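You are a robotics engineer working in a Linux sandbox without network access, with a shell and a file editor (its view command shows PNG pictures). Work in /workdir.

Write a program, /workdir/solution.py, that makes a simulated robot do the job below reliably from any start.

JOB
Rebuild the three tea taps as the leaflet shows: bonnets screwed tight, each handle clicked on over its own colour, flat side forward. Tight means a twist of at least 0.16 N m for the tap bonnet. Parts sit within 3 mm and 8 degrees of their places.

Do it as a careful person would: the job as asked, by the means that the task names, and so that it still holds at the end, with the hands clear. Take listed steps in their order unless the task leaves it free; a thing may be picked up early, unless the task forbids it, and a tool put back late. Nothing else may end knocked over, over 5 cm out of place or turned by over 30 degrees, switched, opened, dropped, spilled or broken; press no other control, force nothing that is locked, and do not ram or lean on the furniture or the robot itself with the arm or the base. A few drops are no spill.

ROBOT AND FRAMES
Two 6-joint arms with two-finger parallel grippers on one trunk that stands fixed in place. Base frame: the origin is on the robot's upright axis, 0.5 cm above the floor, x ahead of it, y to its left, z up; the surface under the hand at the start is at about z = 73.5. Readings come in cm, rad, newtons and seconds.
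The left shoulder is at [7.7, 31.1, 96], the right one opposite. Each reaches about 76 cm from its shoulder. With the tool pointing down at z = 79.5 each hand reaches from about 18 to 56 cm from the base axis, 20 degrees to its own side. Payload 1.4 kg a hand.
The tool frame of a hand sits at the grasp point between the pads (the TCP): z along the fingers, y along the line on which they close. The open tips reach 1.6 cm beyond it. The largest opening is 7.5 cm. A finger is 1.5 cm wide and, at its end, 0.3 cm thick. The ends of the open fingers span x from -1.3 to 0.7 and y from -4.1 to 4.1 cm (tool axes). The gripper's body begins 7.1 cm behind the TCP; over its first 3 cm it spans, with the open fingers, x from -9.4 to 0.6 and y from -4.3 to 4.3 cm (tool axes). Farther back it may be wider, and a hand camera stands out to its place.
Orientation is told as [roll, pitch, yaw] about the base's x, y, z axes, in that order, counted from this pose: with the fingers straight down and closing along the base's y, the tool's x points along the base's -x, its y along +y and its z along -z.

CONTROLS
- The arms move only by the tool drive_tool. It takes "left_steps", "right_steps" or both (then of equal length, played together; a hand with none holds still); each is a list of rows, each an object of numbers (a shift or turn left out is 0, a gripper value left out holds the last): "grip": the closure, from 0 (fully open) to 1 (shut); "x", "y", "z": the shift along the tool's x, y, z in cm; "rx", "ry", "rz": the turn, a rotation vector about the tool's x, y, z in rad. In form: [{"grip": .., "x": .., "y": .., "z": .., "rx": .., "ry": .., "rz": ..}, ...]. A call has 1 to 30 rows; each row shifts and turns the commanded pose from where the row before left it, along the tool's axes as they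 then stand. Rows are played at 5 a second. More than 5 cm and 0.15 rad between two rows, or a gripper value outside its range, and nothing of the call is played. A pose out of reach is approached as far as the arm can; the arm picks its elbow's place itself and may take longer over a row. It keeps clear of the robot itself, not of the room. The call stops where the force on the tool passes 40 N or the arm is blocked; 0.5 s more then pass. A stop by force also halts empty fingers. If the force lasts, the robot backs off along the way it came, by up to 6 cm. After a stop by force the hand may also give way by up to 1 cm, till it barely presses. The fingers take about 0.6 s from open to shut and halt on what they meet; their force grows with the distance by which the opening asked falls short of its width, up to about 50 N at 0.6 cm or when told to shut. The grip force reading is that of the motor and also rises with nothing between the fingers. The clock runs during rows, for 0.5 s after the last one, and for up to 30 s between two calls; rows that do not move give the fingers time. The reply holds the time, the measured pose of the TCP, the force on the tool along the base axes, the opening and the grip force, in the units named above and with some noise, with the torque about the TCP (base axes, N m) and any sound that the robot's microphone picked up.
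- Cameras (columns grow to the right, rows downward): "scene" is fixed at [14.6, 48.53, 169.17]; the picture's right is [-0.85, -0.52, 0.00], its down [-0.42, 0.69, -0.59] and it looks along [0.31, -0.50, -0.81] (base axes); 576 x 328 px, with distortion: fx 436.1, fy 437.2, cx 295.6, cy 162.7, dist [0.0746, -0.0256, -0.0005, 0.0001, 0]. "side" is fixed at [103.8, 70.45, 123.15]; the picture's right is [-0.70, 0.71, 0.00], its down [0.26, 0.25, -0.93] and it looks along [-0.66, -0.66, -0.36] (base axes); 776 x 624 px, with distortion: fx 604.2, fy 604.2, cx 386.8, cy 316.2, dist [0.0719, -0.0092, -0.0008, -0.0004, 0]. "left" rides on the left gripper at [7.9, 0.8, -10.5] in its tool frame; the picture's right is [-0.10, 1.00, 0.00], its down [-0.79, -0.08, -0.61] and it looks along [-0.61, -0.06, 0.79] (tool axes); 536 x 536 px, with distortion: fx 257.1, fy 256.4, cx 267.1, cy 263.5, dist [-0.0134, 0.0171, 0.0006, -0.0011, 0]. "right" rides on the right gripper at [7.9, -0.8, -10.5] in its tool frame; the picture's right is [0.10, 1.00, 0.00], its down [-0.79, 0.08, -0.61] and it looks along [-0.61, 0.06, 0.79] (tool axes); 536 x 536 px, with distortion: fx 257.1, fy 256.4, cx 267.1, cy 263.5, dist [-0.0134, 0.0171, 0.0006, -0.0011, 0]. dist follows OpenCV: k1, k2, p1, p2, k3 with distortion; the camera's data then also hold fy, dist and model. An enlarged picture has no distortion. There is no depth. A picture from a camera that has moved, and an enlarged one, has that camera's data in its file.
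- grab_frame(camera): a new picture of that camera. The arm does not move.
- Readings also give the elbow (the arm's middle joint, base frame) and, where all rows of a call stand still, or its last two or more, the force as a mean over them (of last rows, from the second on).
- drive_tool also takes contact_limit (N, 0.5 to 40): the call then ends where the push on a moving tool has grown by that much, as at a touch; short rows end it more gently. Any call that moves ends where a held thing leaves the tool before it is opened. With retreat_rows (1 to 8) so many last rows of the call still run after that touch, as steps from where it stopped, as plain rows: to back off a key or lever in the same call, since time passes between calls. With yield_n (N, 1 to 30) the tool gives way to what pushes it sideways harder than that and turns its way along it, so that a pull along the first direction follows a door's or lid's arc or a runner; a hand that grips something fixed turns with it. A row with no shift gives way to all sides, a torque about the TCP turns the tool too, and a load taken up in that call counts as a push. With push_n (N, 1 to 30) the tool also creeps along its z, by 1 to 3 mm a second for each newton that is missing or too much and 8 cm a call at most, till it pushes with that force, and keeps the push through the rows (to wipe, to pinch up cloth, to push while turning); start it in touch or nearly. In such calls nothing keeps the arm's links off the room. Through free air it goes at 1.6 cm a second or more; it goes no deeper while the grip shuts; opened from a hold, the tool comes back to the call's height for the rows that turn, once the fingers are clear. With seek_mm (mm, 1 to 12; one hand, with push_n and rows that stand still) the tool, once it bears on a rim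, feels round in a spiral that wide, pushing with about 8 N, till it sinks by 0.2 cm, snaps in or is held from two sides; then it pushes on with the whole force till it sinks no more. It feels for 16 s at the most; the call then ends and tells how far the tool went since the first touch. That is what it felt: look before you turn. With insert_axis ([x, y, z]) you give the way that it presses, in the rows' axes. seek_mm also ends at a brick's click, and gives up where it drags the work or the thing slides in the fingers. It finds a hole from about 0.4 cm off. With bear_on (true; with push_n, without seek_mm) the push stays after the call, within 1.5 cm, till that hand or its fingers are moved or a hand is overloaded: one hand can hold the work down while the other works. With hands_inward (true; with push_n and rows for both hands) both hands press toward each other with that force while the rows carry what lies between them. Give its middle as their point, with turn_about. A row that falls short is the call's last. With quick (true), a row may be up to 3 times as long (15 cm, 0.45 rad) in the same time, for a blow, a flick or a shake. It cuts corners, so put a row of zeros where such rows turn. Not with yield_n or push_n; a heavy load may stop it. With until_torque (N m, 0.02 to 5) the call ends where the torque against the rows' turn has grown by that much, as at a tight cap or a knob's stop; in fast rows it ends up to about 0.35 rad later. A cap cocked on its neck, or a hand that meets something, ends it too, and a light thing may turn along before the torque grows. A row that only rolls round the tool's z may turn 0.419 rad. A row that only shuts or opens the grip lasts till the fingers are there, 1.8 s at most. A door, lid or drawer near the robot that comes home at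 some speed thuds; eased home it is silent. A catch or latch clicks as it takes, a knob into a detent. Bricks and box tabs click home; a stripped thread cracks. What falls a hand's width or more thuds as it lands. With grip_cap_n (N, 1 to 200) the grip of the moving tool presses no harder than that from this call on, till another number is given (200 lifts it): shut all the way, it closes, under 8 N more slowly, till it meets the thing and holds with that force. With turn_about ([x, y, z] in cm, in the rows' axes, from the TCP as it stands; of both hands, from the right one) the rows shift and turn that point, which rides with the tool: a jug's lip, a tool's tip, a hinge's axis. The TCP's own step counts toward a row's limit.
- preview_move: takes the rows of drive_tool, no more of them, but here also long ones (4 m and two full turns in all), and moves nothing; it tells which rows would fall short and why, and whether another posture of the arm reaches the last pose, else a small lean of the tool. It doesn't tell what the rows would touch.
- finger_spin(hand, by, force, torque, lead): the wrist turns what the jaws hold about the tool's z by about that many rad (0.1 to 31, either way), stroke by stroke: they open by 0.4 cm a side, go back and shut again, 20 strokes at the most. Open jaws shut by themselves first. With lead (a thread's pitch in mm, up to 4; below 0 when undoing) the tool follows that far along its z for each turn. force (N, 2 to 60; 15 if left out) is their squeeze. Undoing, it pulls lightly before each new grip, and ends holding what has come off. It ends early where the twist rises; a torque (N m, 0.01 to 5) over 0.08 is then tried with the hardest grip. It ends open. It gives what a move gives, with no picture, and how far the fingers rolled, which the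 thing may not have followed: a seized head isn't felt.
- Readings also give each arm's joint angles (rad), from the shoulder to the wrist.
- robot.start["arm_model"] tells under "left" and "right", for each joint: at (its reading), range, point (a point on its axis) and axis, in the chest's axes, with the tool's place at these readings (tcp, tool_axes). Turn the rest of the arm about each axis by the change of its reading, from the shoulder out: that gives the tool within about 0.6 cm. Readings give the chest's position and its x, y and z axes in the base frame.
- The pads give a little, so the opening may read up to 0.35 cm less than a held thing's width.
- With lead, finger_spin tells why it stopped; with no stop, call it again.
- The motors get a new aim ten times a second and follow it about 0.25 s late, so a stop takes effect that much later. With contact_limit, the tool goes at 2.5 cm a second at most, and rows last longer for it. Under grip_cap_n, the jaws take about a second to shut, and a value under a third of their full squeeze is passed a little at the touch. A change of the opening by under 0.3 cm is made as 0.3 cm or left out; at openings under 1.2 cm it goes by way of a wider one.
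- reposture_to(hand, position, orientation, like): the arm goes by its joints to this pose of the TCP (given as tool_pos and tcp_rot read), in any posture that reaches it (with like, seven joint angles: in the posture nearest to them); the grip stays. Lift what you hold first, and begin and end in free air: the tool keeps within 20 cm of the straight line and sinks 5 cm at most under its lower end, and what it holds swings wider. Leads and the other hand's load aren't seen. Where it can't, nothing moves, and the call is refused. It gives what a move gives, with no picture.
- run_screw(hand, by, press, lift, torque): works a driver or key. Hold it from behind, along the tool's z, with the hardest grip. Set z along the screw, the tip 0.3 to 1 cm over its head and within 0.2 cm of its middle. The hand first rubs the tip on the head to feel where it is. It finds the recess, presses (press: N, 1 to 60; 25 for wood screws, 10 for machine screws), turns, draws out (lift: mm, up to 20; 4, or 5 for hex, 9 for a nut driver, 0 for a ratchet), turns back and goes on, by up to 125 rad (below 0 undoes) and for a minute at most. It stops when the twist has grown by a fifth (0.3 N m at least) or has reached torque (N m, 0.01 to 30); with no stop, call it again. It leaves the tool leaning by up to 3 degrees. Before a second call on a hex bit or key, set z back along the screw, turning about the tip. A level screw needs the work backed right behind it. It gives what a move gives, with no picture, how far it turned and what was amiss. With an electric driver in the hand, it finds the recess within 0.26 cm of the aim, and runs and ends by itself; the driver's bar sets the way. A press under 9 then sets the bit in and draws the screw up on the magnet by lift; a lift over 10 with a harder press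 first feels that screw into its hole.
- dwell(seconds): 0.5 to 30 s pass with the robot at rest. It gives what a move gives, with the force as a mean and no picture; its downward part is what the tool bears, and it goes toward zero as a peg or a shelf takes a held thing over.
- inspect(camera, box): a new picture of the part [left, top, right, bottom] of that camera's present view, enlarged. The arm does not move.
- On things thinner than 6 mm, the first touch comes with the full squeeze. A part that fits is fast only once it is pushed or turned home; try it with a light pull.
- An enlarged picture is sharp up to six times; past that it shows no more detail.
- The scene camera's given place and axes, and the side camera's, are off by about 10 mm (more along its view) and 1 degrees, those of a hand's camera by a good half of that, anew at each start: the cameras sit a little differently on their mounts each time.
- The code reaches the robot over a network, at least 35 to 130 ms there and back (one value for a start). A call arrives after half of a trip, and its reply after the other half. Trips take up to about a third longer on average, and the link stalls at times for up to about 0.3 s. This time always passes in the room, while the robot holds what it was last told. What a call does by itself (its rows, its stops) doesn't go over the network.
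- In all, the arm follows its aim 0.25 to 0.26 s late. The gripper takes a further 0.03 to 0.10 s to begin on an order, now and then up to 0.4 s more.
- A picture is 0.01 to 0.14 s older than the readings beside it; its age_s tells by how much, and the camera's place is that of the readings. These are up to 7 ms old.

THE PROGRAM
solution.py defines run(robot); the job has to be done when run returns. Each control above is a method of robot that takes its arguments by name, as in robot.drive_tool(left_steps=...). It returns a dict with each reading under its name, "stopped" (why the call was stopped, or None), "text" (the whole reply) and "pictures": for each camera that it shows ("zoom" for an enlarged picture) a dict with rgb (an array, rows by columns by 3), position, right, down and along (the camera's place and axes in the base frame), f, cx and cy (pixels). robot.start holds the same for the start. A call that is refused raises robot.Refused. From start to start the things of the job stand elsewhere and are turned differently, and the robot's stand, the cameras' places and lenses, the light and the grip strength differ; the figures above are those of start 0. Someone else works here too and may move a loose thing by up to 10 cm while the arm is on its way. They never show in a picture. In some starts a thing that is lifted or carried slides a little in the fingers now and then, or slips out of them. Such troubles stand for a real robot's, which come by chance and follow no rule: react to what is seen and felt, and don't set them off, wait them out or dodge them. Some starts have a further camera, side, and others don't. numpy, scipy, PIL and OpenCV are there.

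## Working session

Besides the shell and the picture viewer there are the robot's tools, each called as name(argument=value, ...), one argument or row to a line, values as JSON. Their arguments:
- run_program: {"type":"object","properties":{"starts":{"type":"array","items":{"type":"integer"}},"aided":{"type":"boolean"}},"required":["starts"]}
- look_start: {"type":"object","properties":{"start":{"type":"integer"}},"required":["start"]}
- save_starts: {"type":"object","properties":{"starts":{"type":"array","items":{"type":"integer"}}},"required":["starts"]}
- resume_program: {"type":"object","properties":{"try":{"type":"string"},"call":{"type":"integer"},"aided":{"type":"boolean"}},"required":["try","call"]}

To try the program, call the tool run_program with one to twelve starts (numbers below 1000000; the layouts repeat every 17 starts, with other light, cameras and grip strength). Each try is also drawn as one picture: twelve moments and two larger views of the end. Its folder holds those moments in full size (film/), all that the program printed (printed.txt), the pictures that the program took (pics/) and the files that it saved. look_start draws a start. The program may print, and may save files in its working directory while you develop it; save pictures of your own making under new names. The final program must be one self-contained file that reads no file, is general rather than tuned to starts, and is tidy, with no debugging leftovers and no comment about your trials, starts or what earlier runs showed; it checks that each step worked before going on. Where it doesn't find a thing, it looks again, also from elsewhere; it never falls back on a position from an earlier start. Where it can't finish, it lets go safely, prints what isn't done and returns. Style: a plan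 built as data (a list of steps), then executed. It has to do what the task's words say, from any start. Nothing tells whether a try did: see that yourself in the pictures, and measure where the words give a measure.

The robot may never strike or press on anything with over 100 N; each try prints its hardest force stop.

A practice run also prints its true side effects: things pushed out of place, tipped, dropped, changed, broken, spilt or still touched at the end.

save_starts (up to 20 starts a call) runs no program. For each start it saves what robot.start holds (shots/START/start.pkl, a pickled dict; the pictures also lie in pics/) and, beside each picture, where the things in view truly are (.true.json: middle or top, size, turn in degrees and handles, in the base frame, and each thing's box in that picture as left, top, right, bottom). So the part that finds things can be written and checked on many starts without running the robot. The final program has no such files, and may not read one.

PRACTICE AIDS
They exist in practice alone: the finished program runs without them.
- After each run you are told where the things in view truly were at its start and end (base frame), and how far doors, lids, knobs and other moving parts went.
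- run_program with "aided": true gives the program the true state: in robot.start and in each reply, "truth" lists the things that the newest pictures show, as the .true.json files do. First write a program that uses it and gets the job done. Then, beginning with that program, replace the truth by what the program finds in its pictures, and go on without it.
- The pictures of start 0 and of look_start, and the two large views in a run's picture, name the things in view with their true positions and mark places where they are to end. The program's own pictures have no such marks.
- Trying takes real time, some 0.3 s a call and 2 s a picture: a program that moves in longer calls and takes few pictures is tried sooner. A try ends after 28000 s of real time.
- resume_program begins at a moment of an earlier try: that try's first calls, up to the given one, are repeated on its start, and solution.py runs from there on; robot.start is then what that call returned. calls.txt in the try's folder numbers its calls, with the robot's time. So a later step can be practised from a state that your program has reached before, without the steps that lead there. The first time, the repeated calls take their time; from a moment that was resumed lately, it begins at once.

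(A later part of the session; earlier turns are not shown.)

```bash
cd /workdir && cat dev/m7_work.py
```

```text
from m6_hand import *  #dev

# ---------------------------------------------------------------- handling parts

TILTS = np.arange(-177, 180, 5) * DEG
SPINS = np.arange(-180, 180, 10) * DEG
FEELING = ((-0.03, 0), (-0.15, 0), (0, 0), (0.13, 0), (-0.05, 0.13), (-0.05, -0.13), (-0.28, 0), (0.26, 0))
STROKE = 90 * DEG
TIGHT_READING = 0.34
HARDEST_PUSH = 30


@functools.cache
def grips_on(kind):
    """Poses of the tool in a part's frame, in a table. Its rows: by the part's sides at each tilt, then by its
    ends. Its columns: turned about the part's axis."""
    holds = [(kind.hold if abs(tilt) < 135 * DEG else kind.size[2] / 2, tool_rotation(0, tilt)) for tilt in TILTS]
    holds += [(min(kind.size[2] / 2, 0.7 * kind.hold), turn((side * np.pi / 2, 0, 0))) for side in (1, -1)]
    return np.array([[flat_pose(0, 0, z, spin) @ pose(-rotation @ PAD, rotation) for spin in SPINS]
                     for z, rotation in holds])


def in_tap(tap, z, yaw=0.0):
    return flat_pose(0, TAPS[tap], z, yaw)


def cheapest(costs):
    return np.unravel_index(costs.argmin(), costs.shape)


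class Hand(SeeingArm):
    """Takes, fits, screws and presses parts."""

    def take(self, reply):
        super().take(reply)
        for sound in re.findall("snap|pop", str(reply.get("heard"))) if self.held else ():
            self.held.fast = sound == "snap" and self.held.name == "handle"

    def play(self, aims, opening=None, **options):
        super().play(aims, opening, **options)
        if self.held and opening is None:
            if self.stopped:
                self.take(self.robot.dwell(seconds=1))
            if self.opening < 0.7 * self.held.width(inv(self.held.at)) - 0.15:
                self.lose(self.held, "slipped out of the fingers")

    def mark_lost(self, part):
        """Notes that a part is lost, and where in the stand's frame it was last."""
        part.on, part.at, part.tap = None, inv(self.places["stand"]) @ self.where(part), None

    def lose(self, part, how):
        self.mark_lost(part)
        raise Trouble(f"the {part.name} {how}")

    def grip_costs(self, part, at):
        """How awkward each grip is on a part at this pose. A handle is taken by its flats, edges or ends."""
        grips = grips_on(part.kind)
        usable = abs(grips[..., :3, 1]).max(-1) > (0.999 if part.name == "handle" else 0)
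        costs = np.full(usable.shape, np.inf)
        if not self.held:
            costs[usable] = self.costs(part, at, grips[usable], least_gap=-0.35)
        return costs

    def rise_under(self, part, tap):
        """How far a stem's seat is raised by a plug that stands proud in the tap."""
        return sum(plug.rise for plug in self.parts if (part.name, plug.name, plug.tap) == ("stem", "plug", tap) and plug.proud)

    def tap_costs(self, part, tap, grips):
        """A table, by grip and the part's yaw, of how awkward it is to put a part in a tap."""
        height = part.kind.lowest + self.rise_under(part, tap) + 0.15 * (part is self.held)
        seats = self.places["stand"] @ [in_tap(tap, height, yaw) for yaw in SPINS]
        askew = 0.5 * wrap(SPINS, np.pi) ** 2 if part.name == "handle" else 0
        return self.costs(part, seats, grips[..., None, :, :], straight=part.kind.clear + 0.5 - part.kind.lowest) + askew

    def must_see(self, name):
        """Looks at the stand or a board; if need be from farther back, and then returns."""
        if not self.look(name):
            here = inv(self.places[name]) @ self.tool
            x, y, z = self.tool[:3, 3]
            self.travel(pose((max(x - 9, 32), y, z + 4), tool_rotation(wrap(yaw_of(self.tool)) / 2, 15 * DEG)))
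            if not (self.look(name) or self.find(name, self.picture())):
                raise Trouble(f"the {name} is not in sight")
            self.travel(self.places[name] @ here)

    def servo(self, name, goal, point=PAD, within=0.1):
        """Takes the tool to a pose given in the frame of the stand or a board, and checks by looking."""
        for _ in range(3):
            self.settle(self.places[name] @ goal, point, within)
            self.look(name)
            say('   servo miss', carry(self.places[name] @ goal, point) - carry(self.tool, point))  #dev
            if self.misses(self.places[name] @ goal, point) < 1.4 * within:
                break

    def lower(self, goal, force):
        """Sinks to goal in short steps. Where it sticks, it aims lower, and only then pushes ever harder, up to
        force (N): in free air a push would throw the tool aside. It stops where it skids. Gives the last push."""
        lead = push = 0
        for _ in range(50):
            left = (self.tool - goal)[2, 3]
            if left < 0.08 or push > force:
                break
            self.follow([raised(goal, max(left - 0.3, 0) - lead)], push=push)
            say('      lower', len(LOG) - 1, push, carry(self.tool, PAD) - carry(goal, PAD), self.force, self.opening, lead)  #dev
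            if left - (self.tool - goal)[2, 3] > 0.1:
                lead, push = 0, max(push - 1, 0)
            elif norm((carry(self.tool, PAD) - carry(goal, PAD))[:2]) > 0.5:
                break
            elif push or lead > 0.3:
                lead, push = 0, push + 2
            else:
                lead += 0.2
        return push

    def bear(self, goal, push):
        """Pushes down with this force, at the height where the tool is, over goal."""
        self.follow([raised(goal, (self.tool - goal)[2, 3])], push=push)
        say('      push', len(LOG) - 1, push, carry(self.tool, PAD) - carry(goal, PAD), self.force, self.opening)  #dev

    def see_resting(self, part):
        """Measures a part that lies loose, or in its tap, where it may have sunk or tipped."""
        if not part.tap:
            doubt = ((0.5, 0.5, 0.3), 0.08) if part.stray else ((0.15, 0.15, 0.03), (0.005, 0.005, 0.05))
            nearby = [pose(turn(UP * way)[0]) @ part.at for way in SPINS[::6]]
            return self.examine(part, spread(*doubt, pose(part.middle, part.at[:3, :3].T)), nearby * part.stray)
        sunk = [in_tap(part.tap, z, yaw_of(part.at)) for z in np.arange(part.kind.seat, part.kind.entered + 0.5, 0.55)]
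        tipped = [in_tap(part.tap, min(part.kind.entered, 9.3) + lean / 2) @ pose(rotation=turn(lean * turn(UP * way)[0]))
                  for lean, step in ((0.2, 4), (0.45, 3), (0.7, 2), (0.95, 2)) for way in SPINS[::step]
                  if part.name not in ("handle", "spring")]
        return self.examine(part, spread((0.05, 0.05, 0.3), (0.03, 0.03, 0.15)), sunk + tipped)

    def see_tap(self, tap):
        """Measures the parts that show in a tap, from the top down."""
        inside = [part for part in reversed(self.parts) if part.tap == tap]
        self.look("stand")
        for part in inside:
            if part.fast and part.name != "handle":
                break
            if not (self.see_resting(part) or self.held):
                self.mark_lost(part)
            if part.tap: say('   NOW', part.at[:3, 3] - (0, TAPS[tap], 0), int(lean_of(part.at) / DEG), int(yaw_of(part.at) / DEG))  #dev
            if part.tap and part.name != "spring":
                break
        if not all(part.tap for part in inside):
            raise Trouble(f"a part did not stay in the {tap} tap")

    def see_held(self):
        """Measures the held part, which may have swung or slid between the pads."""
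        part = self.held
        doubt = spread(0.05, (0.015, 0.06, 0.015), inv(part.at) @ pose(PAD)) * (1 + 8 * part.stray) + spread((0, 0, 0.2), 0)
        swung = [about(PAD, turn((0, swing, 0))) @ part.at for swing in (-0.44, -0.22, 0.22, 0.44)]
        return self.examine(part, doubt, [*swung, inv(self.tool) @ raised(self.where(part), -0.7)])

    def come_over(self, part, grip):
        """Brings the open fingers to just above a part and measures where it is."""
        top = corners_of(placed(part.shape, part.at))[:, 2].max() - carry(part.at @ grip, PAD)[2] + 0.8
        for _ in range(2):
            self.travel(raised(self.where(part) @ grip, top + 3), part.gape(grip))
            (self.look if part.stray else self.must_see)(part.on)
            if self.misses(raised(self.where(part) @ grip, top + 3), PAD) < 2.5:
                break
        self.servo(part.on, raised(part.at @ grip, top + 0.7), within=0.2)
        if not self.see_resting(part):
            self.lose(part, "is not where it was")
        if self.misses(raised(self.where(part) @ grip, top + 0.7), PAD) > 1.4:
            raise Trouble(f"the {part.name} needs another grip")

    def close_on(self, part, grip):
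        """Brings the fingers down round a part and shuts them."""
        self.settle(raised(self.where(part) @ grip, (self.tool - self.where(part) @ grip)[2, 3]), PAD, 0.35)
        self.go(raised(self.where(part) @ grip, 0.1), step=0.6, learn=0.3)
        if part.stray:
            self.settle(self.where(part) @ grip, PAD, 0.14)
        else:
            self.servo(part.on, part.at @ grip)
        self.relax()
        self.grip(0, part.kind.squeeze)
        say('   closed', len(LOG) - 1, self.opening, carry(self.tool, PAD) - carry(self.where(part) @ grip, PAD))  #dev
        if abs(self.opening - part.width(grip)) > 0.45:
            self.grip(part.gape(grip))
            raise Trouble(f"the fingers missed the {part.name}")

    def take_hold(self, part, grip):
        self.come_over(part, grip)
        self.close_on(part, grip)
        part.on, part.at = self.side, inv(self.tool) @ self.where(part)
        part.at[1, 3] -= carry(part.at @ grip, PAD)[1]

    def pick(self, part, grip):
        self.take_hold(part, grip)
        part.tap, part.fast = None, False
        self.go(raised(self.tool, 3), step=0.5)

    def let_go(self, ground, tap=None):
        """Opens the fingers and lifts them clear of the part."""
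        part = self.held
        at = inv(self.places[ground]) @ self.where(part)
        self.grip(part.gape(inv(part.at)))
        part.on, part.at, part.tap, part.stray = ground, at, tap, not tap
        self.go(raised(self.tool, 3.5), step=0.7, learn=0.3)

    def leave_in(self, tap):
        self.look("stand")
        self.let_go("stand", tap)
        self.see_tap(tap)

    def insert(self, tap):
        """Lowers the held part lightly into a tap or over its stem, feeling round if it does not go.
        Gives the pose in the stand's frame at which it would be seated."""
        part, kind, rise = self.held, self.held.kind, self.rise_under(self.held, tap)
        spin = self.tap_costs(part, tap, inv(part.at)).argmin()

        def goal(z):
            return in_tap(tap, z + rise, SPINS[spin]) @ inv(part.at)

        def check_grip():
            self.see_held()
            if np.isinf(self.tap_costs(part, tap, inv(part.at))[spin]):
                raise Trouble(f"the {part.name} has moved in the fingers")

        self.travel(self.places["stand"] @ goal(kind.clear + 3))
        self.must_see("stand")
        check_grip()
        for ahead, aside in FEELING:
            nudge = pose(turn(UP * yaw_of(goal(0))) @ (ahead, aside, 0))
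            self.servo("stand", nudge @ goal(kind.clear + 0.45), part.at[:3, 3])
            check_grip()
            stand = self.places["stand"] @ nudge
            if self.settle(stand @ goal(kind.clear + 0.35), part.at[:3, 3], 0.13) < 0.35:
                self.lower(stand @ goal(kind.entered - 0.4), kind.push)
            say('   LOWERED', ahead, aside, (self.tool - stand @ goal(0))[2, 3] + rise)  #dev
            self.see_held()
            at = inv(stand) @ self.where(part)
            if part.would_sit(tap, raised(at, -rise)):
                return pose(nudge[:3, 3] / 2) @ in_tap(tap, kind.seat, SPINS[spin])
            self.go(raised(self.tool, kind.clear + rise + 0.45 - at[2, 3]), step=0.5)
            if self.adrift:
                break
        self.go(raised(self.tool, 2.5), step=0.5)
        self.see_tap(tap)
        raise Trouble(f"the {part.name} does not go into the {tap} tap")

    def sway(self, stem):
        """How far (cm) the tip of a stem is pushed off the axis of its tap."""
        upright, tip = self.places["stand"] @ in_tap(stem.tap, stem.kind.seat), 4 * UP
        view = self.picture(carry(upright, [tip, -tip / 3]))
        neck = placed(tap_shape(stem.tap), pose(-UP * stem.kind.seat))
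        upright = locate(neck, upright, spread(0.08, 0.003), self.sight(view, "stand"), 6).pose
        seen = locate(stem.shape, upright, spread(0.02, 0.04), self.sight(view, stem), 12).pose
        note_fit(self.parts.index(stem), Fit(seen, 1, 0))  #dev
        shift, ray = carry(seen, tip) - carry(upright, tip), unit(carry(seen, tip) - self.camera[:3, 3])
        unseen = np.clip(1 + ray[2] / 0.4, 0, 0.8)
        say('      SWAY', len(LOG) - 1, shift @ turn(UP * yaw_of(self.tool)), unseen, true_near(stem, seen))  #dev
        return (shift - unseen * (shift @ ray) * ray) * (1, 1, 0)

    def ease_down(self, seat, stem):
        """Sets the held spring square on the stem's flange and clear of its shaft: if either rocks, both may jump."""
        spring = self.held
        self.look("stand")
        for slack in np.linspace(1, 1.8, 24):
            goal = self.places["stand"] @ seat @ inv(spring.at)
            self.go(raised(goal, 0.4))
            self.go(goal, learn=0.25)
            say('      ease', carry(self.tool, PAD) - carry(goal, PAD), lean_of(self.where(spring)) / DEG)  #dev
            miss = norm((self.where(spring) - goal @ spring.at)[:3, 3])
            if miss < 0.12 * slack and lean_of(self.where(spring)) < 0.45 * slack * DEG:
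                self.see_held()
                sway = self.sway(stem)
                if norm(sway) < 0.1 * slack and lean_of(self.where(spring)) < 3 * slack * DEG:
                    return
                seat = pose(-0.3 * sway @ self.places["stand"][:3, :3]) @ seat
        raise Trouble("the spring does not settle on its stem")

    def press_home(self, plug):
        """Pushes a plug down with the held stem, at last somewhat harder than that took, and notes how far it went."""
        seat = self.insert(plug.tap)
        goal = self.places["stand"] @ seat @ inv(self.held.at)
        push = self.lower(goal, HARDEST_PUSH)
        for more in (4, 7, 9):
            self.bear(goal, min(push + more, HARDEST_PUSH))
        self.bear(goal, 3)
        self.look("stand")
        lowest = inv(self.places["stand"]) @ self.tool
        self.go(raised(self.tool, 5), step=0.5)
        self.see_held()
        plug.at = in_tap(plug.tap, (lowest @ self.held.at)[2, 3] - plug.kind.size[2])
        say('   PRESSED', plug.at[2, 3])  #dev

    def screw_stroke(self, part, readings):
        """Turns the gripped bonnet clockwise, in short steps once the torque rises. Adds to the readings of the
        torque (N m) about its axis and tells whether it has come tight."""
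        axis, first, turned = carry(self.places["stand"], (0, TAPS[part.tap], 0)), self.tool, 0.0
        while turned < STROKE - 0.01:
            angles = turned + np.linspace(0, min((5 if max(readings[-3:]) > 0.15 else 15) * DEG, STROKE - turned), 4)[1:]
            start, turned = raised(first, (self.tool - first)[2, 3]), angles[-1]
            poses = [about(axis, turn(-UP * angle)) @ start for angle in angles]
            self.follow(poses, push=3)
            readings.append((self.torque + np.cross(self.tool[:3, 3] - axis, self.force) / 100)[2])
            say('      tw', len(LOG) - 1, turned / DEG, 'lag', wrap(yaw_of(self.tool) - yaw_of(poses[-1])) / DEG, 'tz', readings[-1], carry(self.tool, PAD) - carry(poses[-1], PAD), self.force, self.opening)  #dev
            if readings[-2] > TIGHT_READING - 0.1 and readings[-1] > TIGHT_READING:
                return True
            if self.stopped or self.misses(poses[-1], PAD) > 0.7:
                break
        return False

    def screw(self, part, grip):
        """Screws a bonnet down, stroke by stroke. Tells whether it has come tight."""
        readings = [0.0]
        self.come_over(part, grip)
        for _ in range(14):
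            part.at = in_tap(part.tap, part.at[2, 3])
            say('   STROKE', part.at[2, 3])  #dev
            self.close_on(part, grip)
            first = self.tool
            tight = self.screw_stroke(part, readings)
            self.relax()
            self.grip(part.gape(grip) + 0.4)
            if tight or self.adrift:
                break
            back = np.linspace(wrap(yaw_of(self.tool) - yaw_of(first)), 0, 14)
            self.follow([self.where(part) @ flat_pose(0, 0, 0.2, angle) @ grip for angle in back])
            self.examine(part, spread((0.05, 0.05, 0.3), 0.03))
        self.go(raised(self.tool, 3.5), step=0.7)
        return tight

    def click_on(self, part, grip):
        """Turns a handle on its stem till its flat side is forward, and presses till it clicks."""
        self.take_hold(part, grip)
        for _ in range(4):
            self.look("stand")
            at = inv(self.places["stand"]) @ self.where(part)
            askew = wrap(yaw_of(at), np.pi)
            goal = self.places["stand"] @ in_tap(part.tap, at[2, 3], yaw_of(at) - askew) @ inv(part.at)
            say('   askew', askew / DEG, lean_of(at) / DEG, at[:3, 3])  #dev
            if abs(askew) < 2 * DEG and lean_of(at) < 2 * DEG:
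                break
            left = np.linspace(askew, 0, 2 + int(abs(askew) / (4 * DEG)))[1:]
            self.follow([about((goal @ part.at)[:3, 3], turn(UP * angle)) @ goal for angle in left], push=1)
        for push in range(6, HARDEST_PUSH + 1, 2):
            if part.fast or (goal - self.tool)[2, 3] > 0.9:
                break
            self.bear(goal, push)
        self.bear(goal, 3)
        self.relax()
        self.let_go("stand", part.tap)
        part.at = in_tap(part.tap, part.kind.seat, yaw_of(part.at))
        self.see_tap(part.tap)

    def back_off(self):
        """Frees the hand after a step that did not work."""
        self.relax()
        if not self.held:
            self.grip(min(self.opening + 1, FULL_OPENING))
        self.go(raised(self.tool, np.clip(TABLE_HEIGHT + 24 - self.tool[2, 3], 0, 5)), step=0.7)

    def park(self):
        if self.tool[0, 3] > 28 or self.tool[1, 3] * self.outward < 35 or self.tool[2, 3] < 94:
            self.stand_at(26, 38, 97, 0, 10)
```

```bash
cd /workdir && cat dev/m9_job.py dev/m3_things.py
```

```text
from m8_stray import *  #dev

# ---------------------------------------------------------------- the job

Step = namedtuple("Step", "action part tap")
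PLAN = [
    Step("survey", None, None),
    *(Step("fit", "plug", tap) for tap in reversed(TAPS)),
    *(Step("seat", "plug", tap) for tap in TAPS),
    *(Step("fit", "stem", tap) for tap in reversed(TAPS)),
    *(Step("fit", "spring", tap) for tap in reversed(TAPS)),
    *(Step(action, "bonnet", tap) for tap in TAPS for action in ("fit", "tighten")),
    *(Step(action, "handle", tap) for tap in TAPS for action in ("fit", "click")),
]
ATTEMPTS = 6
# Searching: tiles along a side, how far (cm) the camera stands aside, and the margin that a fit has to have.
SWEEPS = ((3, 0, 0.1), (3, 14, 0.08), (9, -12, 0.14))
CALIBRATION_POSES = ((32, 25, 96, 0, -5), (34, 30, 92, 0, -15), (30, 20, 94, -20, -10))
SURVEY_POSES = ((34, 18, 98, 0, 25), (38, 26, 100, 0, 20), (36, 8, 100, -10, 20), (42, 20, 96, 0, 20), (30, 30, 102, 0, 15))


class Job:
    def __init__(self, robot):
        self.robot = robot
        self.parts = [Part(name, kind.board, pose((kind.column, y, BOARD_TOP[kind.board])))
                      for name, kind in KINDS.items() for y in BOARD_ROWS]
        self.hands = [Retriever(robot, side, self.parts) for side in ("left", "right")]

    def use(self, hand):
        for other in self.hands:
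            if other is not hand:
                other.park()
        return hand

    def easiest(self, parts, costs_of, limit=np.inf):
        """The hand, part and grip with the least cost, or None if that is not under the limit."""
        costs, hand, part = min(((costs_of(hand, part), hand, part) for hand in self.hands for part in parts),
                                key=lambda option: option[0].min())
        say('   EASIEST', hand.side, self.parts.index(part), cheapest(costs)[0] * 5 - 177, cheapest(costs)[1] * 10 - 180, costs.min())  #dev
        if costs.min() < limit:
            return self.use(hand), part, grips_on(part.kind)[cheapest(costs)]

    def part_in(self, name, tap):
        return next((part for part in self.parts if (part.name, part.tap) == (name, tap)), None)

    def survey(self, *_):
        """Finds the cameras' mounts, the stand, the boards and the handles' colours."""
        for hand, board in zip(self.hands, BOARD_TOP):
            for spot in CALIBRATION_POSES:
                hand.stand_at(*spot, FULL_OPENING)
                if hand.calibrate():
                    break
            else:
                raise Trouble(f"the {hand.side} camera does not show its fingers")
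            missing = [board, "stand"]
            for spot in SURVEY_POSES:
                self.use(hand).stand_at(*spot, 0)
                view = hand.picture()
                missing = [name for name in missing if not hand.find(name, view)]
                if not missing:
                    break
            else:
                raise Trouble(f"the {missing[0]} is not found")
        for hand, other in itertools.permutations(self.hands):
            for name, at in list(other.places.items()):
                hand.places.setdefault(name, hand.places["stand"] @ inv(other.places["stand"]) @ at)
        if not any(self.read_colours(self.hands[1], spot) for spot in SURVEY_POSES):
            raise Trouble("the handles' colours can't be told")

    def read_colours(self, hand, spot):
        """Tells the handles apart by the colours that they show from this spot, if these leave no doubt."""
        hand.stand_at(*spot, FULL_OPENING)
        hand.look("peg board")
        handles = [part for part in self.parts if part.name == "handle"]
        spots = [(0, y, z) for y in (-0.7, 0, 0.7) for z in np.linspace(1, 6, 8)]
        seen = hand.colours(np.vstack([carry(hand.where(part), spots) for part in handles]))
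        seen = unit(seen.reshape(len(handles), -1, 3).sum(1))
        match, order = max(((seen * unit([TINTS[c] for c in order])).sum(), order) for order in itertools.permutations(TAPS))
        say('colours', order, match, seen.ravel())  #dev
        for part, colour in zip(handles, order):
            part.colour = colour if match > 0.85 * len(handles) else "any"
        return handles[0].colour != "any"

    def search(self, part, tap):
        """Looks for a lost part in the tap, then on the table ever farther round where it was last, and then
        again from other places. Tells whether it is found."""
        def hand_over(place, aside):
            free = [hand for hand in self.hands if not hand.held]
            hand = self.use(max(free, key=lambda hand: hand.outward * carry(hand.places["stand"], place)[1]))
            hand.peer_at(carry(hand.places["stand"], place), aside)
            return hand

        def in_the_tap():
            if self.part_in(part.name, tap):
                return False
            hand = hand_over((0, TAPS[tap], 0), 0)
            return hand.confirm(part, hand.places["stand"] @ in_tap(tap, part.kind.seat, yaw_of(part.at)), 0.06, tap)

        def on_the_table(count, aside, margin):
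            for place in carry(part.at, part.middle) * (1, 1, 0) + square(TILE - 1, count):
                x, y, _ = carry(self.hands[0].places["stand"], place)
                if 16 < x < 76 and abs(y) < 58:
                    hand = hand_over(place, aside)
                    fit = hand.scan(part, carry(hand.places["stand"], place))
                    if fit.support > part.kind.support + margin / 2 and hand.confirm(part, fit.pose, margin):
                        return True
            return False

        say('   SEARCH', part.name, part.at[:3, 3])  #dev
        return in_the_tap() or any(on_the_table(*sweep) for sweep in SWEEPS)

    def spares(self, name, tap):
        """The part of this kind that is in the tap, or else those that could go there. Lost ones are sought first."""
        for part in self.parts:
            if part.name == name and not part.on and not part.missing:
                part.missing = not self.search(part, tap)
        found = [part for part in self.parts if part.name == name and part.on and part.colour in ("any", tap)]
        spares = [part for part in found if part.tap == tap] or [part for part in found if not part.tap]
        if not spares:
            raise Trouble(f"no {name} for the {tap} tap is to be found")
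        return spares

    def fetch(self, name, tap, taps):
        """Gets a part for a tap into a hand, in a grip that is good for all these taps. Gives that hand."""
        for _ in range(5):
            spares = self.spares(name, tap)
            hand = next((hand for hand in self.hands if hand.held in spares), None) or self.take_up(spares, taps)
            if np.isfinite(hand.putting_costs(hand.held, taps, inv(hand.held.at))):
                return self.use(hand)
            self.use(hand).lay_down(taps)
        raise Trouble(f"the {name} can't be taken the right way up")

    def take_up(self, spares, taps):
        """Picks the part that is easiest to bring to the taps, straight or else by way of the table."""
        sample, grips = spares[0], grips_on(spares[0].kind)[:, :18:9]
        ways = ((lambda hand: np.tile(hand.putting_costs(sample, taps, grips).repeat(9, axis=1), 2), REGRIP_COST),
                (lambda hand: hand.detours(sample, taps)[2], np.inf))
        for costs_of, limit in ways:
            onward = {hand: costs_of(hand) for hand in self.hands}
            if choice := self.easiest(spares, lambda hand, part: hand.grip_costs(part, hand.where(part)) + onward[hand], limit):
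                hand, part, grip = choice
                hand.pick(part, grip)
                return hand
        raise Trouble(f"no hand can take the {sample.name}")

    def fit(self, name, tap):
        """Brings a part to its tap, or sets the one that is askew in it in afresh."""
        if self.spares(name, tap)[0].sits:
            return
        hand = self.fetch(name, tap, [tap])
        part, stem, seat = hand.held, self.part_in("stem", tap), hand.insert(tap)
        if name == "spring":
            stem.sprung = True
            hand.ease_down(seat, stem)
        else:
            hand.relax()
        hand.leave_in(tap)
        if not part.sits:
            raise Trouble(f"the {name} is askew in the {tap} tap")

    def seat(self, name, tap):
        """Pushes a plug down to the bottom of its tap, with a stem."""
        part = self.part_in(name, tap)
        if not part.fast:
            self.fetch("stem", tap, TAPS).press_home(part)
            part.fast = not part.proud
        if not part.fast:
            raise Trouble(f"the plug sticks in the {tap} tap")

    def reach(self, part, costs_of):
        """The hand and grip that are best for working on a part in its tap."""
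        if choice := self.easiest([part], costs_of):
            return choice[::2]
        raise Trouble(f"no hand reaches the {part.name} of the {part.tap} tap")

    def tighten(self, name, tap):
        def stroke_costs(hand, part):
            costs = hand.grip_costs(part, hand.where(part))
            return np.max([np.roll(costs, k, axis=1) for k in range(round(STROKE / np.ptp(SPINS[:2])) + 1)], axis=0)

        part = self.part_in(name, tap)
        if not part.fast:
            part.at = in_tap(tap, part.at[2, 3])
            hand, grip = self.reach(part, stroke_costs)
            tight = hand.screw(part, grip)
            hand.see_tap(tap)
            part.fast = tight and not part.proud
            say('   TIGHT', tight)  #dev
        if not part.fast:
            raise Trouble(f"the bonnet of the {tap} tap is not tight")
        part.at = in_tap(tap, part.kind.seat)

    def click(self, name, tap):
        """Clicks a handle on. One that has clicked on askew is pulled off, to be fitted afresh."""
        def turning_costs(hand, part):
            straight = hand.where(part) @ flat_pose(0, 0, 0, -wrap(yaw_of(part.at), np.pi))
            return hand.grip_costs(part, hand.where(part)) + hand.grip_costs(part, straight)

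        def done():
            return part.fast and abs(wrap(yaw_of(part.at), np.pi)) < 5 * DEG

        part = self.part_in(name, tap)
        if not done():
            hand, grip = self.reach(part, turning_costs)
            (hand.pick if part.fast else hand.click_on)(part, grip)
        if not done():
            raise Trouble(f"the {tap} handle is not clicked on straight")

    def carry_out(self, step):
        """Tries a step a few times, after making good what has come undone at its tap. Tells whether it worked."""
        steps = [other for other in PLAN[:PLAN.index(step) + 1] if other.tap == step.tap]
        for attempt in range(ATTEMPTS):
            note_step(self, step, attempt)  #dev
            try:
                for hand in self.hands if attempt else ():
                    hand.back_off()
                for other in steps:
                    getattr(self, other.action)(other.part, other.tap)
                return True
            except (Trouble, self.robot.Refused) as trouble:
                problem = trouble
                say('TROUBLE', len(LOG) - 1, problem)  #dev
        print("Giving up on a step:", problem)
        self.clear_hands()
        return False

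    def clear_hands(self):
        """Lays down what the hands hold and takes them away from the work."""
        for hand in self.hands * 2:
            with contextlib.suppress(Trouble, self.robot.Refused):
                hand.back_off()
                if hand.held:
                    self.use(hand).lay_down(TAPS)
                hand.park()


def run(robot):
    job, undone = Job(robot), []
    for step in PLAN:
        if dev_skip(job, step): continue  #dev
        if any(failed.tap in (None, step.tap) for failed in undone) or not job.carry_out(step):
            undone.append(step)
    job.clear_hands()
    for step in undone:
        print("Not done:", *filter(None, (step.action, step.tap, step.part)))
from m2_shape import *  #dev

# ---------------------------------------------------------------- the things of the job
# A part's frame has z along its axis and its origin where the part bears on its seat.
# The tap stand's and the boards' frames lie on the table, x pointing away from the worker.

TAPS = {"red": 9.5, "yellow": 0.0, "green": -9.5}
NECK_TOP = 9.7
BOARD_HALF = (9.5, 8.5)
BOARD_TOP = {"drain board": 1.2, "peg board": 0.8}
BOARD_ROWS = (5.5, 0.0, -5.5)
FULL_OPENING = 7.5
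PLUG_SQUASH = 0.955

# column: where on its board; support: the least share of its edges that a picture shows; size: between the
# pads, along its axes; room: how much wider the fingers open; hold: the pads' height on it; squeeze and
# push, to get it in: N. Its heights in the tap: clear of it, surely gone in, the lowest while it is held, and seated.
Kind = namedtuple("Kind", "board column support size room hold squeeze push clear entered lowest seat")
KINDS = {
    "plug": Kind("drain board", -6.0, 0.28, (2.2, 2.2, 2.0), 1.6, 1.8, 12, 4, 9.7, 9.45, 8.9, 7.0),
    "stem": Kind("drain board", 0.0, 0.47, (0.8, 0.8, 4.8), 1.6, 2.2, 45, 4, 10.2, 9.27, 8.7, 9.0),
    "spring": Kind("drain board", 6.0, 0.27, (1.5, 1.5, 2.0), 1.4, 1.5, 18, 0, 13.0, 10.6, 9.0, 9.36),
    "bonnet": Kind("peg board", -5.0, 0.32, (4.2, 4.2, 3.0), 1.1, 1.0, 30, 4, 13.0, 9.65, 9.3, 8.8),
    "handle": Kind("peg board", 4.5, 0.35, (1.2, 2.85, 6.3), 1.6, 5.2, 45, 4, 13.0, 12.2, 11.85, 11.75),
}
# How a part can lie on level ground: its lean, and its turn about its own axis, in degrees.
RESTS = {"plug": ((0, 0), (90, 0), (180, 0)), "stem": ((99, 0),), "spring": ((0, 0), (90, 0)),
         "bonnet": ((0, 0), (90, 0), (122, 0), (180, 0)), "handle": ((93, 0), (85, 90))}


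def patch(xs, ys, z, tint):
    return box(xs, ys, (z - 0.01, z), tint)


def tap_shape(colour):
    return shape_of(
        Lathe([(0.735, 3.39), (0.84, 5.6), (1.69, 6.46), (1.69, 7.28)], "black"),
        Lathe([(1.71, 7.28), (1.71, 8.29)], colour, {0: colour}),
        Lathe([(1.69, 8.29), (1.69, 8.62), (1.54, 8.72), (1.54, 9.58), (1.5, NECK_TOP)], "black",
              {0: "black"}, 1.21),
        patch((-3.99, -2.01), (-3.79, 3.79), 0.52, colour))


def stand_shape():
    along_x, along_y = turn((0, np.pi / 2, 0)), turn((np.pi / 2, 0, 0))
    shape = shape_of(patch((-4.23, 8.8), (-14.32, 14.32), 0.5, "any"))
    shape.append((Lathe([(1.58, -12.32), (1.58, 12.32)], "any"), pose((6.5, 0, 7), along_y)))
    for colour, y in TAPS.items():
        shape += placed(tap_shape(colour), pose((0, y, 0)))
        shape.append((Lathe([(0.8, 1.4), (0.8, 3.6), (1.15, 3.6), (1.15, 5)], None), pose((0, y, 7), along_x)))
    post = Lathe([(1.6, 0.5), (1.6, 0.8), (1, 0.8), (1, 6)], None)
    return shape + [(post, pose((6.5, y, 0))) for y in (-4.75, 4.75)]


def board_shape(name):
    (x, y), top = BOARD_HALF, BOARD_TOP[name]
    pegs = [(Lathe([(0.35, 0), (0.35, 1)], None), pose((KINDS["handle"].column, row, top))) for row in BOARD_ROWS]
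    return shape_of(box((-x, x), (-y, y), (0, top), "blue")) + pegs * (name == "peg board")


@functools.cache
def handle_shape(colour):
    levels = ((0.605, 0.88, 1.2), (0.62, 1.44, 6.0), (0.52, 1.2, 6.4))
    corners = [(a * x, b * y, z) for thick, wide, z in levels for a in (1, -1) for b in (1, -1)
               for x, y in ((thick, wide - 0.15), (thick - 0.15, wide))]
    return shape_of(Union(Lathe([(0.92, 0), (0.92, 1.27)], colour), Block(corners, colour)),
                    patch((-0.55, 0.55), (-1.15, 1.15), 6.4, "any"))


PART_SHAPES = {
    "plug": shape_of(Lathe([(0.86, 0), (1.15, 0.39), (1.15, 2)], "red", {2: "any"}, 0.44)),
    "stem": shape_of(Lathe([(0.22, -0.8), (0.39, -0.55), (0.39, 0), (0.95, 0), (0.95, 0.31), (0.4, 0.31), (0.4, 3.75),
                            (0.26, 4)], "any")),
    "spring": [(Coil(0.655, 0.093, [(0, 0.095), (0.6, 0.11), (5.4, 1.89), (6, 1.905)]), flat_pose(0, 0, 0, -np.pi / 2))],
    "bonnet": shape_of(Lathe([(2.09, 0), (2.09, 1.6), (1.2, 3)], "any", {1: "any", 2: "any"}, 0.476)),
}
SPRING_ROOM = shape_of(Lathe([(0.47, 0.31), (0.47, 2.35)], None))
FIXTURE_SHAPES = {"stand": stand_shape(), **{name: board_shape(name) for name in BOARD_TOP}}


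class Part:
    """A loose part. It lies at `at` in the frame of `on`: a board, the stand or a hand; None while it is lost.
    fast: pushed, screwed or clicked home; stray: away from its place on the board; missing: sought in vain;
    sprung: a stem that may have a spring on it."""

    def __init__(self, name, on, at):
        self.name, self.on, self.at, self.colour, self.tap = name, on, at, "any", None
        self.fast = self.stray = self.missing = self.sprung = False

    @property
    def kind(self):
        return KINDS[self.name]._replace(hold=3.0) if self.sprung else KINDS[self.name]

    @property
    def shape(self):
        return handle_shape(self.colour) if self.name == "handle" else PART_SHAPES[self.name] + SPRING_ROOM * self.sprung

    @property
    def middle(self):
        return ball_round(self.shape[0][0])[0]

    def width(self, grips):
        """How wide it is between the pads in these grips, which are poses of the tool in its frame."""
        return norm(grips[..., :3, 1] * self.kind.size, axis=-1)

    def gape(self, grips):
        return np.minimum(self.width(grips) + self.kind.room, FULL_OPENING).round(1)

    def rests(self, yaws):
        """The poses in which it can lie on level ground with its middle over the origin."""
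        poses = [pose(rotation=turn((0, lean * DEG, 0)) @ turn(UP * spin * DEG)) @ pose(-self.middle)
                 for lean, spin in RESTS[self.name]]
        return [flat_pose(0, 0, -corners_of(placed(self.shape, p))[:, 2].min(), yaw) @ p for p in poses for yaw in yaws]

    @property
    def rise(self):
        """How far it is above its seat in the tap."""
        return self.at[2, 3] - self.kind.seat

    @property
    def steady(self):
        """Whether its place is so sure that it helps to find what it stands on."""
        return self.fast and self.name == "bonnet" if self.tap else not self.stray

    @property
    def proud(self):
        return self.rise > 0.28

    def would_sit(self, tap, at):
        """Whether it is down in a tap and upright at this pose."""
        return at[2, 3] < self.kind.entered and lean_of(at) < 7 * DEG and norm(at[:2, 3] - (0, TAPS[tap])) < 0.7

    @property
    def sits(self):
        return bool(self.tap) and self.would_sit(self.tap, raised(self.at, -0.1))


@functools.cache
def hand_shape(opening):
    """Both fingers, the gripper's body and the wrist in the tool frame."""
    levels = ((1.6, 0.6, -0.5, -0.04, 0.26), (-0.93, 0.62, -2.79, 0.07, 0.68), (-2.6, 0.64, -4.24, 0.14, 1.33),
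              (-4.0, 0.65, -5.73, 0.2, 1.91), (-6.0, 0.6, -9.0, 0.25, 2.8))
    shape = shape_of(box((-9.4, 0.6), (-4.8, 4.8), (-12, -5.9)), box((-8, -0.8), (-3.6, 3.6), (-27, -12)))
    for side in (1, -1):
        rings = [[(x, side * (opening / 2 + y), z) for x in (front, back) for y in (inner, outer)]
                 for z, front, back, inner, outer in levels]
        shape += shape_of(Union(*(Block(rings[k] + rings[k + 1], "black" if k < 3 else None) for k in range(4))))
    return shape


def board_pattern():
    x, y = BOARD_HALF
    return [((-x - 3, x + 3), (-y - 3, y + 3), "any"), ((-x, x), (-y, y), "blue")]


def stand_pattern():
    labels = [((-4, -2), (y - 3.8, y + 3.8), colour) for colour, y in TAPS.items()]
    return [((-4.2, 0), (-14.3, 14.3), "any"), *labels]
```

```bash
cd /workdir && cat dev/m6_hand.py dev/m8_stray.py
```

```text
from m5_arm import *  #dev

# ---------------------------------------------------------------- an arm with its camera

PAD = np.array([-0.1, 0.0, 1.25])
ALONG_FINGERS = np.array([np.sin(23 * DEG), 0, np.cos(23 * DEG)])
TABLE_HEIGHT = 73.5
HOME_AREA = list(itertools.product((22, 27), (-53, 53)))


class Trouble(Exception):
    """A step did not work."""


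class SeeingArm(Arm):
    """Readings are off by more than the parts allow, so each arm keeps the places of the stand and the
    boards as its own camera last showed them, and looks again after every longer move."""

    def __init__(self, robot, side, parts):
        self.parts, self.places, self.seen_from = parts, {}, {}
        super().__init__(robot, side)
        self.outward = 1 if side == "left" else -1
        self.wide = View(robot.start["pictures"][side])
        self.mount = inv(self.read) @ self.wide.stated

    @property
    def camera(self):
        return self.tool @ self.mount

    @property
    def held(self):
        return next((part for part in self.parts if part.on == self.side), None)

    def frame(self, name):
        return self.tool if name == self.side else self.places[name]

    def where(self, part):
        return self.frame(part.on) @ part.at

    def nearest(self, point):
        """The stand or board that is nearest to a point."""
        return min(self.places, key=lambda name: distance_to(placed(FIXTURE_SHAPES[name], self.places[name]), point[None], 99.0))

    def landmark(self, name):
        """The stand or a board with the parts that are steady on it."""
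        return FIXTURE_SHAPES[name] + [solid for part in self.parts if part.on == name and part.steady
                                       for solid in placed(part.shape, part.at)]

    def things(self, but=None):
        """All on the table but a part or a landmark."""
        shapes = [placed(FIXTURE_SHAPES[name], at) for name, at in self.places.items() if name != but]
        shapes += [placed(part.shape, self.where(part)) for part in self.parts
                   if part.on in self.places and part is not but and not (part.on == but and part.steady)]
        return sum(shapes, [])

    def sight(self, view, but=None):
        load = placed(self.held.shape, self.held.at) if self.held not in (None, but) else []
        return Sight(view, self.camera, self.things(but) + placed(hand_shape(round(self.opening, 1)) + load, self.tool))

    def picture(self, points=None):
        """The whole view, or an enlargement that holds these points."""
        low, high = np.zeros(2), self.wide.size
        if points is not None:
            pixels = self.wide.project(carry(inv(self.camera), points))
            half = np.clip(np.ptp(pixels, axis=0).max() / 2 + 22, 60, high.min() / 2)
            middle = np.clip((pixels.min(0) + pixels.max(0)) / 2, half, high - half)
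            low, high = middle - half, middle + half
        reply = self.robot.inspect(camera=self.side, box=[int(edge) for edge in (*low, *high)])
        note_pic(self, reply, mount=self.mount, places=dict(self.places), zoom=points is not None, parts=[(p.name, p.on, p.at, p.colour) for p in self.parts], fits=[])  #dev
        return View(reply["pictures"]["zoom"])

    def calibrate(self):
        """Finds how the camera sits on the hand from where it shows the fingers."""
        doubt = spread((0.35, 0.35, 0.7), 0.4 * DEG, self.mount)
        fit = locate(hand_shape(self.opening), np.eye(4), doubt, Sight(self.picture(), self.mount, ()), 36)
        say('mount', self.side, to_twist(fit.pose) * [1, 1, 1, 57, 57, 57], fit.support)  #dev
        if fit.support > 0.55:
            self.mount = inv(fit.pose) @ self.mount
        return fit.support > 0.55

    def anchor(self, name, at):
        """What stands on the table is level: any lean that it seems to have is the hand's."""
        level = about(self.tool[:3, 3], align(at[:3, 2], UP))
        self.skew = inv(self.posture) @ level @ self.tool
        self.places[name], self.seen_from[name] = level @ at, self.tool

    def find(self, name, view):
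        """Searches a picture for the stand or a board."""
        sight = self.sight(view, name)
        if name == "stand":
            guesses = match_pattern(sight, stand_pattern(), TABLE_HEIGHT + 1, np.arange(-60, 61, 5) * DEG)
        else:
            spots = match_pattern(sight, board_pattern(), TABLE_HEIGHT + 1, np.arange(-45, 45, 5) * DEG)
            guesses = [spot @ flat_pose(0, 0, 0, k * np.pi / 2) for spot in spots for k in range(4)]
        fits = []
        for guess in (raised(guess, -1) for guess in guesses):
            doubt = spread(1.0, (0, 0, 0.1)) + spread(0.5, 3 * DEG, inv(guess) @ self.tool)
            fits.append(locate(self.landmark(name), guess, doubt, sight, 10))
        fit = max(fits, key=lambda fit: fit.support * min(fit.count, 150))
        note_fit(name, fit)  #dev
        say('find', len(LOG) - 1, self.side, name, np.array([f.support for f in fits]), fit.count)  #dev
        found = fit.support > 0.5 and fit.count > 100
        if found:
            self.anchor(name, fit.pose)
        return found

    def look(self, name):
        """Measures the place of the stand or a board afresh."""
        guess, gone = self.places[name], to_twist(inv(self.seen_from.get(name, np.eye(4))) @ self.tool)
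        far = min(norm(gone[:3]) + 15 * norm(gone[3:]), 25)
        doubt = spread(0.15 + 0.04 * far, (0.3 + 0.07 * far) * DEG, inv(guess) @ self.tool)
        fit = locate(self.landmark(name), guess, doubt, self.sight(self.picture(), name), 8 + far)
        note_fit(name, fit)  #dev
        say('   look', len(LOG) - 1, name, fit.support, fit.count, 'shift', carry(fit.pose @ inv(guess), self.tool[:3, 3]) - self.tool[:3, 3], to_twist(inv(guess) @ fit.pose)[3:] / DEG)  #dev
        seen = fit.support > 0.4 and fit.count > 60
        if seen:
            self.anchor(name, fit.pose)
        return seen

    def examine(self, part, doubt, others=()):
        """Fits a part to an enlarged picture; doubt is a covariance in the part's frame. Unless the fit is
        a good one, the other poses are tried as well; the more they are tipped, the better they have to fit.
        A stray plug is also tried the other way up. Gives by how much the fit is better than it has to be, or 0."""
        def fitted(at, doubt, handicap):
            squash = PLUG_SQUASH if (part.name, part.on) == ("plug", self.side) else 1
            fit = locate(placed(part.shape, inv(at) @ np.diag([1, squash, 1, 1]) @ at), frame @ at, doubt, sight, reach)
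            swing = wrap(lean_of(inv(frame if part.tap else self.where(part)) @ fit.pose), np.pi)
            return fit._replace(support=fit.support - handicap - 0.17 * abs(swing))

        frame, least, fits = self.frame(part.on), part.kind.support, []
        sight = self.sight(self.picture(corners_of(placed(part.shape, self.where(part)))), part)
        reach = 0.65 * sight.view.f / norm((self.where(part) - self.camera)[:3, 3])
        for at in (part.at, *others):
            tipped = lean_of(at) if part.tap else 0
            fits.append(fitted(at, doubt + spread(0.5 * tipped, 0.3 * tipped), 0.03 * bool(fits)))
            if fits[0].merit > least + 0.15:
                break
        fit = max(fits, key=lambda fit: (fit.support - 0.8 * least) * np.sqrt(fit.count))
        if part.name == "plug" and part.stray:
            flipped = fitted(inv(frame) @ fit.pose @ about(part.middle, TOOL_DOWN), spread(0.3, 0.1, pose(part.middle)), 0.03)
            fit = max(fit, flipped, key=lambda fit: (fit.support - least) * fit.count)
            if fit is flipped: fits.append(fit); say('   FLIPPED')  #dev
        note_fit(self.parts.index(part), fit); guess = self.where(part)  #dev
        say('   examine', len(LOG) - 1, part.name, part.on, fit.support, fit.count, 'moved', carry(fit.pose, part.middle) - carry(guess, part.middle), turn_vector((fit.pose @ inv(guess))[:3, :3]) / DEG, 'alt', [f is fit for f in fits].index(True), true_near(part, fit.pose))  #dev
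        if fit.merit > least:
            part.at = inv(frame) @ fit.pose
        return max(fit.merit - least, 0)

    def colours(self, points):
        """The colours that the camera shows at these points; zero where it does not show them."""
        view = self.picture(points)
        pixels = view.project(carry(inv(self.camera), points))[None].astype(np.float32)
        shown = view.shows(pixels[0]) & ~hidden(placed(hand_shape(self.opening), self.tool), points, self.camera[:3, 3], 0.2)
        return chroma(cv2.remap(cv2.medianBlur(view.smooth, 5), pixels, None, cv2.INTER_LINEAR))[0] * shown[:, None]

    def outline(self, opening):
        """Points all over the fingers, the gripper's body and the camera."""
        points = [carry(self.mount, list(itertools.product((-2, 0, 2), (-2, 0, 2), (-3, 0.5))))]
        for solid, _ in hand_shape(round(opening, 1)):
            for corners in (block.points for block in getattr(solid, "solids", [solid])):
                points += [(a + b) / 2 for a, b in itertools.combinations_with_replacement(corners, 2)]
        return np.unique(np.vstack(points).round(1), axis=0)

    def clearance(self, poses, points, but=None):
        """For each pose of the tool, how far these points of it surely stay from the table and the things."""
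        places = np.vstack([carry(p, points) for p in poses])
        table = self.places[self.nearest(poses[0][:3, 3])][2, 3]
        gaps = np.minimum(distance_to(self.things(but), places), places[:, 2] - table)
        return (gaps.reshape(len(poses), -1) - 0.05 * norm((points - PAD) * (1, 0, 1), axis=1)).min(1)

    def overhang(self, poses):
        """For each pose of the tool, how far the hand stands out from the area between the robot and the things
        of the job. Anything may stand beyond that area."""
        sides = ConvexHull(np.vstack([corners_of(self.things())[:, :2], HOME_AREA])).equations
        bulk = np.vstack([corners_of(hand_shape(0)[:2]), self.mount[:3, 3] * 1.2, PAD])
        places = poses[:, :2, :3] @ bulk.T + poses[:, :2, 3:]
        return (sides[:, :2] @ places + sides[:, 2:]).max((1, 2)).clip(0)

    def costs(self, part, ats, grips, least_gap=0.1, straight=2.5):
        """How awkward it is to come down to a part at these poses in these grips (stacks that broadcast), the last
        centimetres straight; inf where it can't be done."""
        poses = ats @ grips
        flat, gapes = poses.reshape(-1, 4, 4), np.broadcast_to(part.gape(grips), poses.shape[:-2]).ravel()
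        costs = 0.5 * (1 + flat[:, 2, :3] @ ALONG_FINGERS) + 3 * flat[:, 2, 1] ** 2 + (self.overhang(flat) / 3.3) ** 4
        costs[(flat[:, 2, 2] > -0.25) | (abs(flat[:, 2, 1]) > 0.5) | (costs > 4)] = np.inf
        for height, weight, slack in ((0, 1.0, 0.05), (straight, 0.2, 0.05), (5.5, 0.2, 1.2)):
            if (live := np.isfinite(costs)).any():
                costs[live] += weight * self.chain.strain(raised(flat[live], height) @ inv(self.skew), slack)
            for gape in np.unique(gapes[np.isfinite(costs)]):
                live = np.isfinite(costs) & (gapes == gape)
                gap = self.clearance(raised(flat[live], height + 0.3), self.outline(gape), part)
                costs[live] += weight * np.where(gap > least_gap, (0.8 - gap).clip(0) ** 2 + 30 * (0.1 - gap).clip(0), np.inf)
        return costs.reshape(poses.shape[:-2])

    def travel(self, goal, opening=None):
        """Up, across and down, as high as it takes to stay clear of things."""
        if self.adrift:
            self.regain_aim()
        load = corners_of(placed(self.held.shape, self.held.at) if self.held else [])[::3]
        points, ends = np.vstack([self.outline(max(self.opening, opening or 0)), load]), (self.tool, goal)
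        for height in min(end[2, 3] for end in ends) + np.arange(0, 24, 1.5):
            tops = [raised(end, max(height - end[2, 3], 0)) for end in ends]
            across = self.arc(*tops)
            if not self.places or self.clearance([tops[0], *across], points).min() > 1.6:
                break
        self.follow(self.line(self.tool, tops[0], 2) + across + self.line(tops[1], goal, 2), learn=0.3, opening=opening)
        if self.stopped:
            raise Trouble("the arm was stopped on its way")

    def stand_at(self, x, y, z, yaw, tilt, opening=None):
        """Goes to a pose given for the left arm, or to its mirror image."""
        self.travel(pose((x, y * self.outward, z), tool_rotation(yaw * self.outward * DEG, tilt * DEG)), opening)
from m7_work import *  #dev

# ---------------------------------------------------------------- parts that were moved or have fallen

TILE = 12.0
FREE_SPOTS = ((32, 16), (33, 6), (28, 23))
# A part may be let go some steps of tilt off the way it is to lie.
TIPS = np.array([-6, -4, -2, 0, 2, 4, 6])
REGRIP_COST, TIP_COST = 2.0, 0.3


def square(step, count):
    """Offsets on a level square grid, the nearest first."""
    line = step * (np.arange(count) - (count - 1) / 2)
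    return np.array(sorted(itertools.product(line, line, [0]), key=norm))


class Retriever(Hand):
    """A hand that finds stray parts and lays them down anew till it can take them the right way up."""

    def on_ground(self, spots):
        """The spots, sunk to the table, a board or the stand's plate."""
        heights = np.zeros(len(spots))
        for name, at in self.places.items():
            slab, local = FIXTURE_SHAPES[name][0][0].corners(), carry(inv(at), spots)
            heights[((local > slab.min(0)) & (local < slab.max(0)))[:, :2].all(1)] = slab[:, 2].max()
        return np.c_[spots[:, :2], heights + self.places[self.nearest(spots[0])][2, 3]]

    def peer_at(self, spot, aside):
        """Holds the camera high over the near side of the table, with the spot between the open fingers."""
        x, y = np.clip(spot[0] - 4, 28, 41), np.clip(spot[1] * self.outward + aside, -4, 30)
        yaw = np.clip(np.arctan2(spot[1] * self.outward - y, spot[0] - x + 8) / DEG, -50, 50)
        self.stand_at(x, y, TABLE_HEIGHT + 21, yaw, np.clip(spot[0] - 55, 0, 15), FULL_OPENING)
        self.look(self.nearest(spot))

    def scan(self, part, spot):
        """Searches a tile of the table round a spot for a lost part. Gives the best fit."""
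        cells = [self.on_ground(spot + cell + square(TILE / 51, 17)) for cell in square(TILE / 3, 3)]
        radius = ball_round(part.shape[0][0])[1]
        sight = self.sight(self.picture(spot + square(TILE + radius, 2)))
        lying = [rest for rest in part.rests(SPINS[::2]) if abs(rest[2, 2]) < 0.9]
        standing = part.rests([0]) + [flat_pose(0, 0, 0, yaw) for yaw in SPINS[:18:3 if part.name == "handle" else 18]]
        slack = 0.11 * radius * sight.view.f / norm(spot - self.camera[:3, 3])
        guesses = sweep(part.shape, lying + standing, cells, sight, slack)
        gaps = distance_to(self.things(), np.array([carry(guess, part.middle) for guess in guesses]).reshape(-1, 3))
        fits = [Fit(None, 0.0, 0)]
        for guess in [guess for guess, gap in zip(guesses, gaps) if gap > 0.3][:20]:
            doubt = spread((0.4, 0.4, 0.15), (0.07, 0.07, 0.15), pose(part.middle, guess[:3, :3].T))
            fit = refine(part.shape, guess, doubt, [sight], spacing=3)
            whole = len(edges_of(placed(part.shape, fit.pose), self.camera[:3, 3], 3 / sight.view.f))
            fits.append(fit._replace(support=fit.support * min(fit.count / whole + 0.3, 1)))
        best = max(fits, key=lambda fit: fit.support); LOG[-1].update(scan=(self.parts.index(part), spot))  #dev
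        if best.count: note_fit(self.parts.index(part), best); say('   SCAN', len(LOG) - 1, best.support, int(lean_of(best.pose) / DEG), true_near(part, best.pose).split(' d ')[-1])  #dev
        return max(fits, key=lambda fit: fit.support)

    def confirm(self, part, at, margin, tap=None):
        """Checks by an enlarged picture whether a lost part is at this pose, and notes it there if so."""
        last, part.on = part.at, self.nearest(at[:3, 3])
        part.at, part.tap, part.stray = inv(self.places[part.on]) @ at, tap, not tap
        if self.see_resting(part) <= margin:
            part.on, part.at, part.tap = None, last, None
        return bool(part.on)

    def putting_costs(self, part, taps, grips):
        """For each grip, how awkward it is to bring the part in it to the worst of these taps."""
        return 1.5 * np.max([self.tap_costs(part, tap, grips).min(-1) for tap in taps], axis=0)

    def detours(self, part, taps):
        """The poses in which the part can be laid on a free spot of the table, and the cost of getting it to
        the taps from each of them and from each row of grips."""
        spots = self.on_ground(np.array([(x, y * self.outward, TABLE_HEIGHT) for x, y in FREE_SPOTS]))
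        rests = pose(spots[distance_to(self.things(part), spots, 6.0).argmax()]) @ np.array(part.rests(SPINS[::3]))
        grips = grips_on(part.kind)[:, ::9]
        laying = self.costs(part, rests[:, None, None], grips)
        from_grips = self.putting_costs(part, taps, grips[:, :2])
        laying = np.minimum(laying[..., :2], laying[..., 2:])
        if part.name != "handle":
            laying[:] = laying.min(-1, keepdims=True)
        tipping = laying.copy()
        tipping[:, :len(TILTS)] = np.min([np.roll(laying[:, :len(TILTS)], k, 1) + TIP_COST * abs(k) for k in TIPS], axis=0)
        for _ in range(4):
            from_rests = (laying + from_grips).min((1, 2))
            from_grips = np.minimum(from_grips, REGRIP_COST + (tipping + from_rests[:, None, None]).min(0))
        return rests, from_rests, np.tile(from_grips.repeat(9, axis=1), 2)

    def lay_down(self, taps):
        """Lays the held part on the table, in the way that is best for getting it to the taps."""
        part = self.held
        self.see_held()
        rests, onward, _ = self.detours(part, taps)
        rests = rests[:, None] @ [flat_pose(0, 0, 0, spin) for spin in SPINS[::18 if part.name == "handle" else 1]]
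        grips = inv(part.at) @ [about(PAD, turn((0, k * np.ptp(TILTS[:2]), 0))) for k in TIPS]
        costs = self.costs(part, raised(rests, 0.3)[:, :, None], grips)
        costs += np.minimum(onward, 99)[:, None, None] + TIP_COST * abs(TIPS)
        *rest, grip = cheapest(costs)
        say('   LAY', costs.min(), int(lean_of(rests[*rest]) / DEG), TIPS[grip])  #dev
        if np.isfinite(costs.min()):
            goal = rests[tuple(rest)] @ grips[grip]
        else:
            goal = pose(carry(rests[0, 0], part.middle) + UP * 1.5, tool_rotation(0, 0))
        lowest = corners_of(placed(part.shape, goal @ part.at))[:, 2].min() - self.on_ground(goal[None, :3, 3])[0, 2]
        self.travel(raised(goal, 1.5 - lowest))
        self.lower(raised(goal, -0.8 - lowest), part.kind.push)
        self.go(raised(self.tool, 0.05))
        self.let_go(self.nearest(goal[:3, 3]))
        if not self.see_resting(part):
            self.lose(part, "did not stay where it was laid")
```

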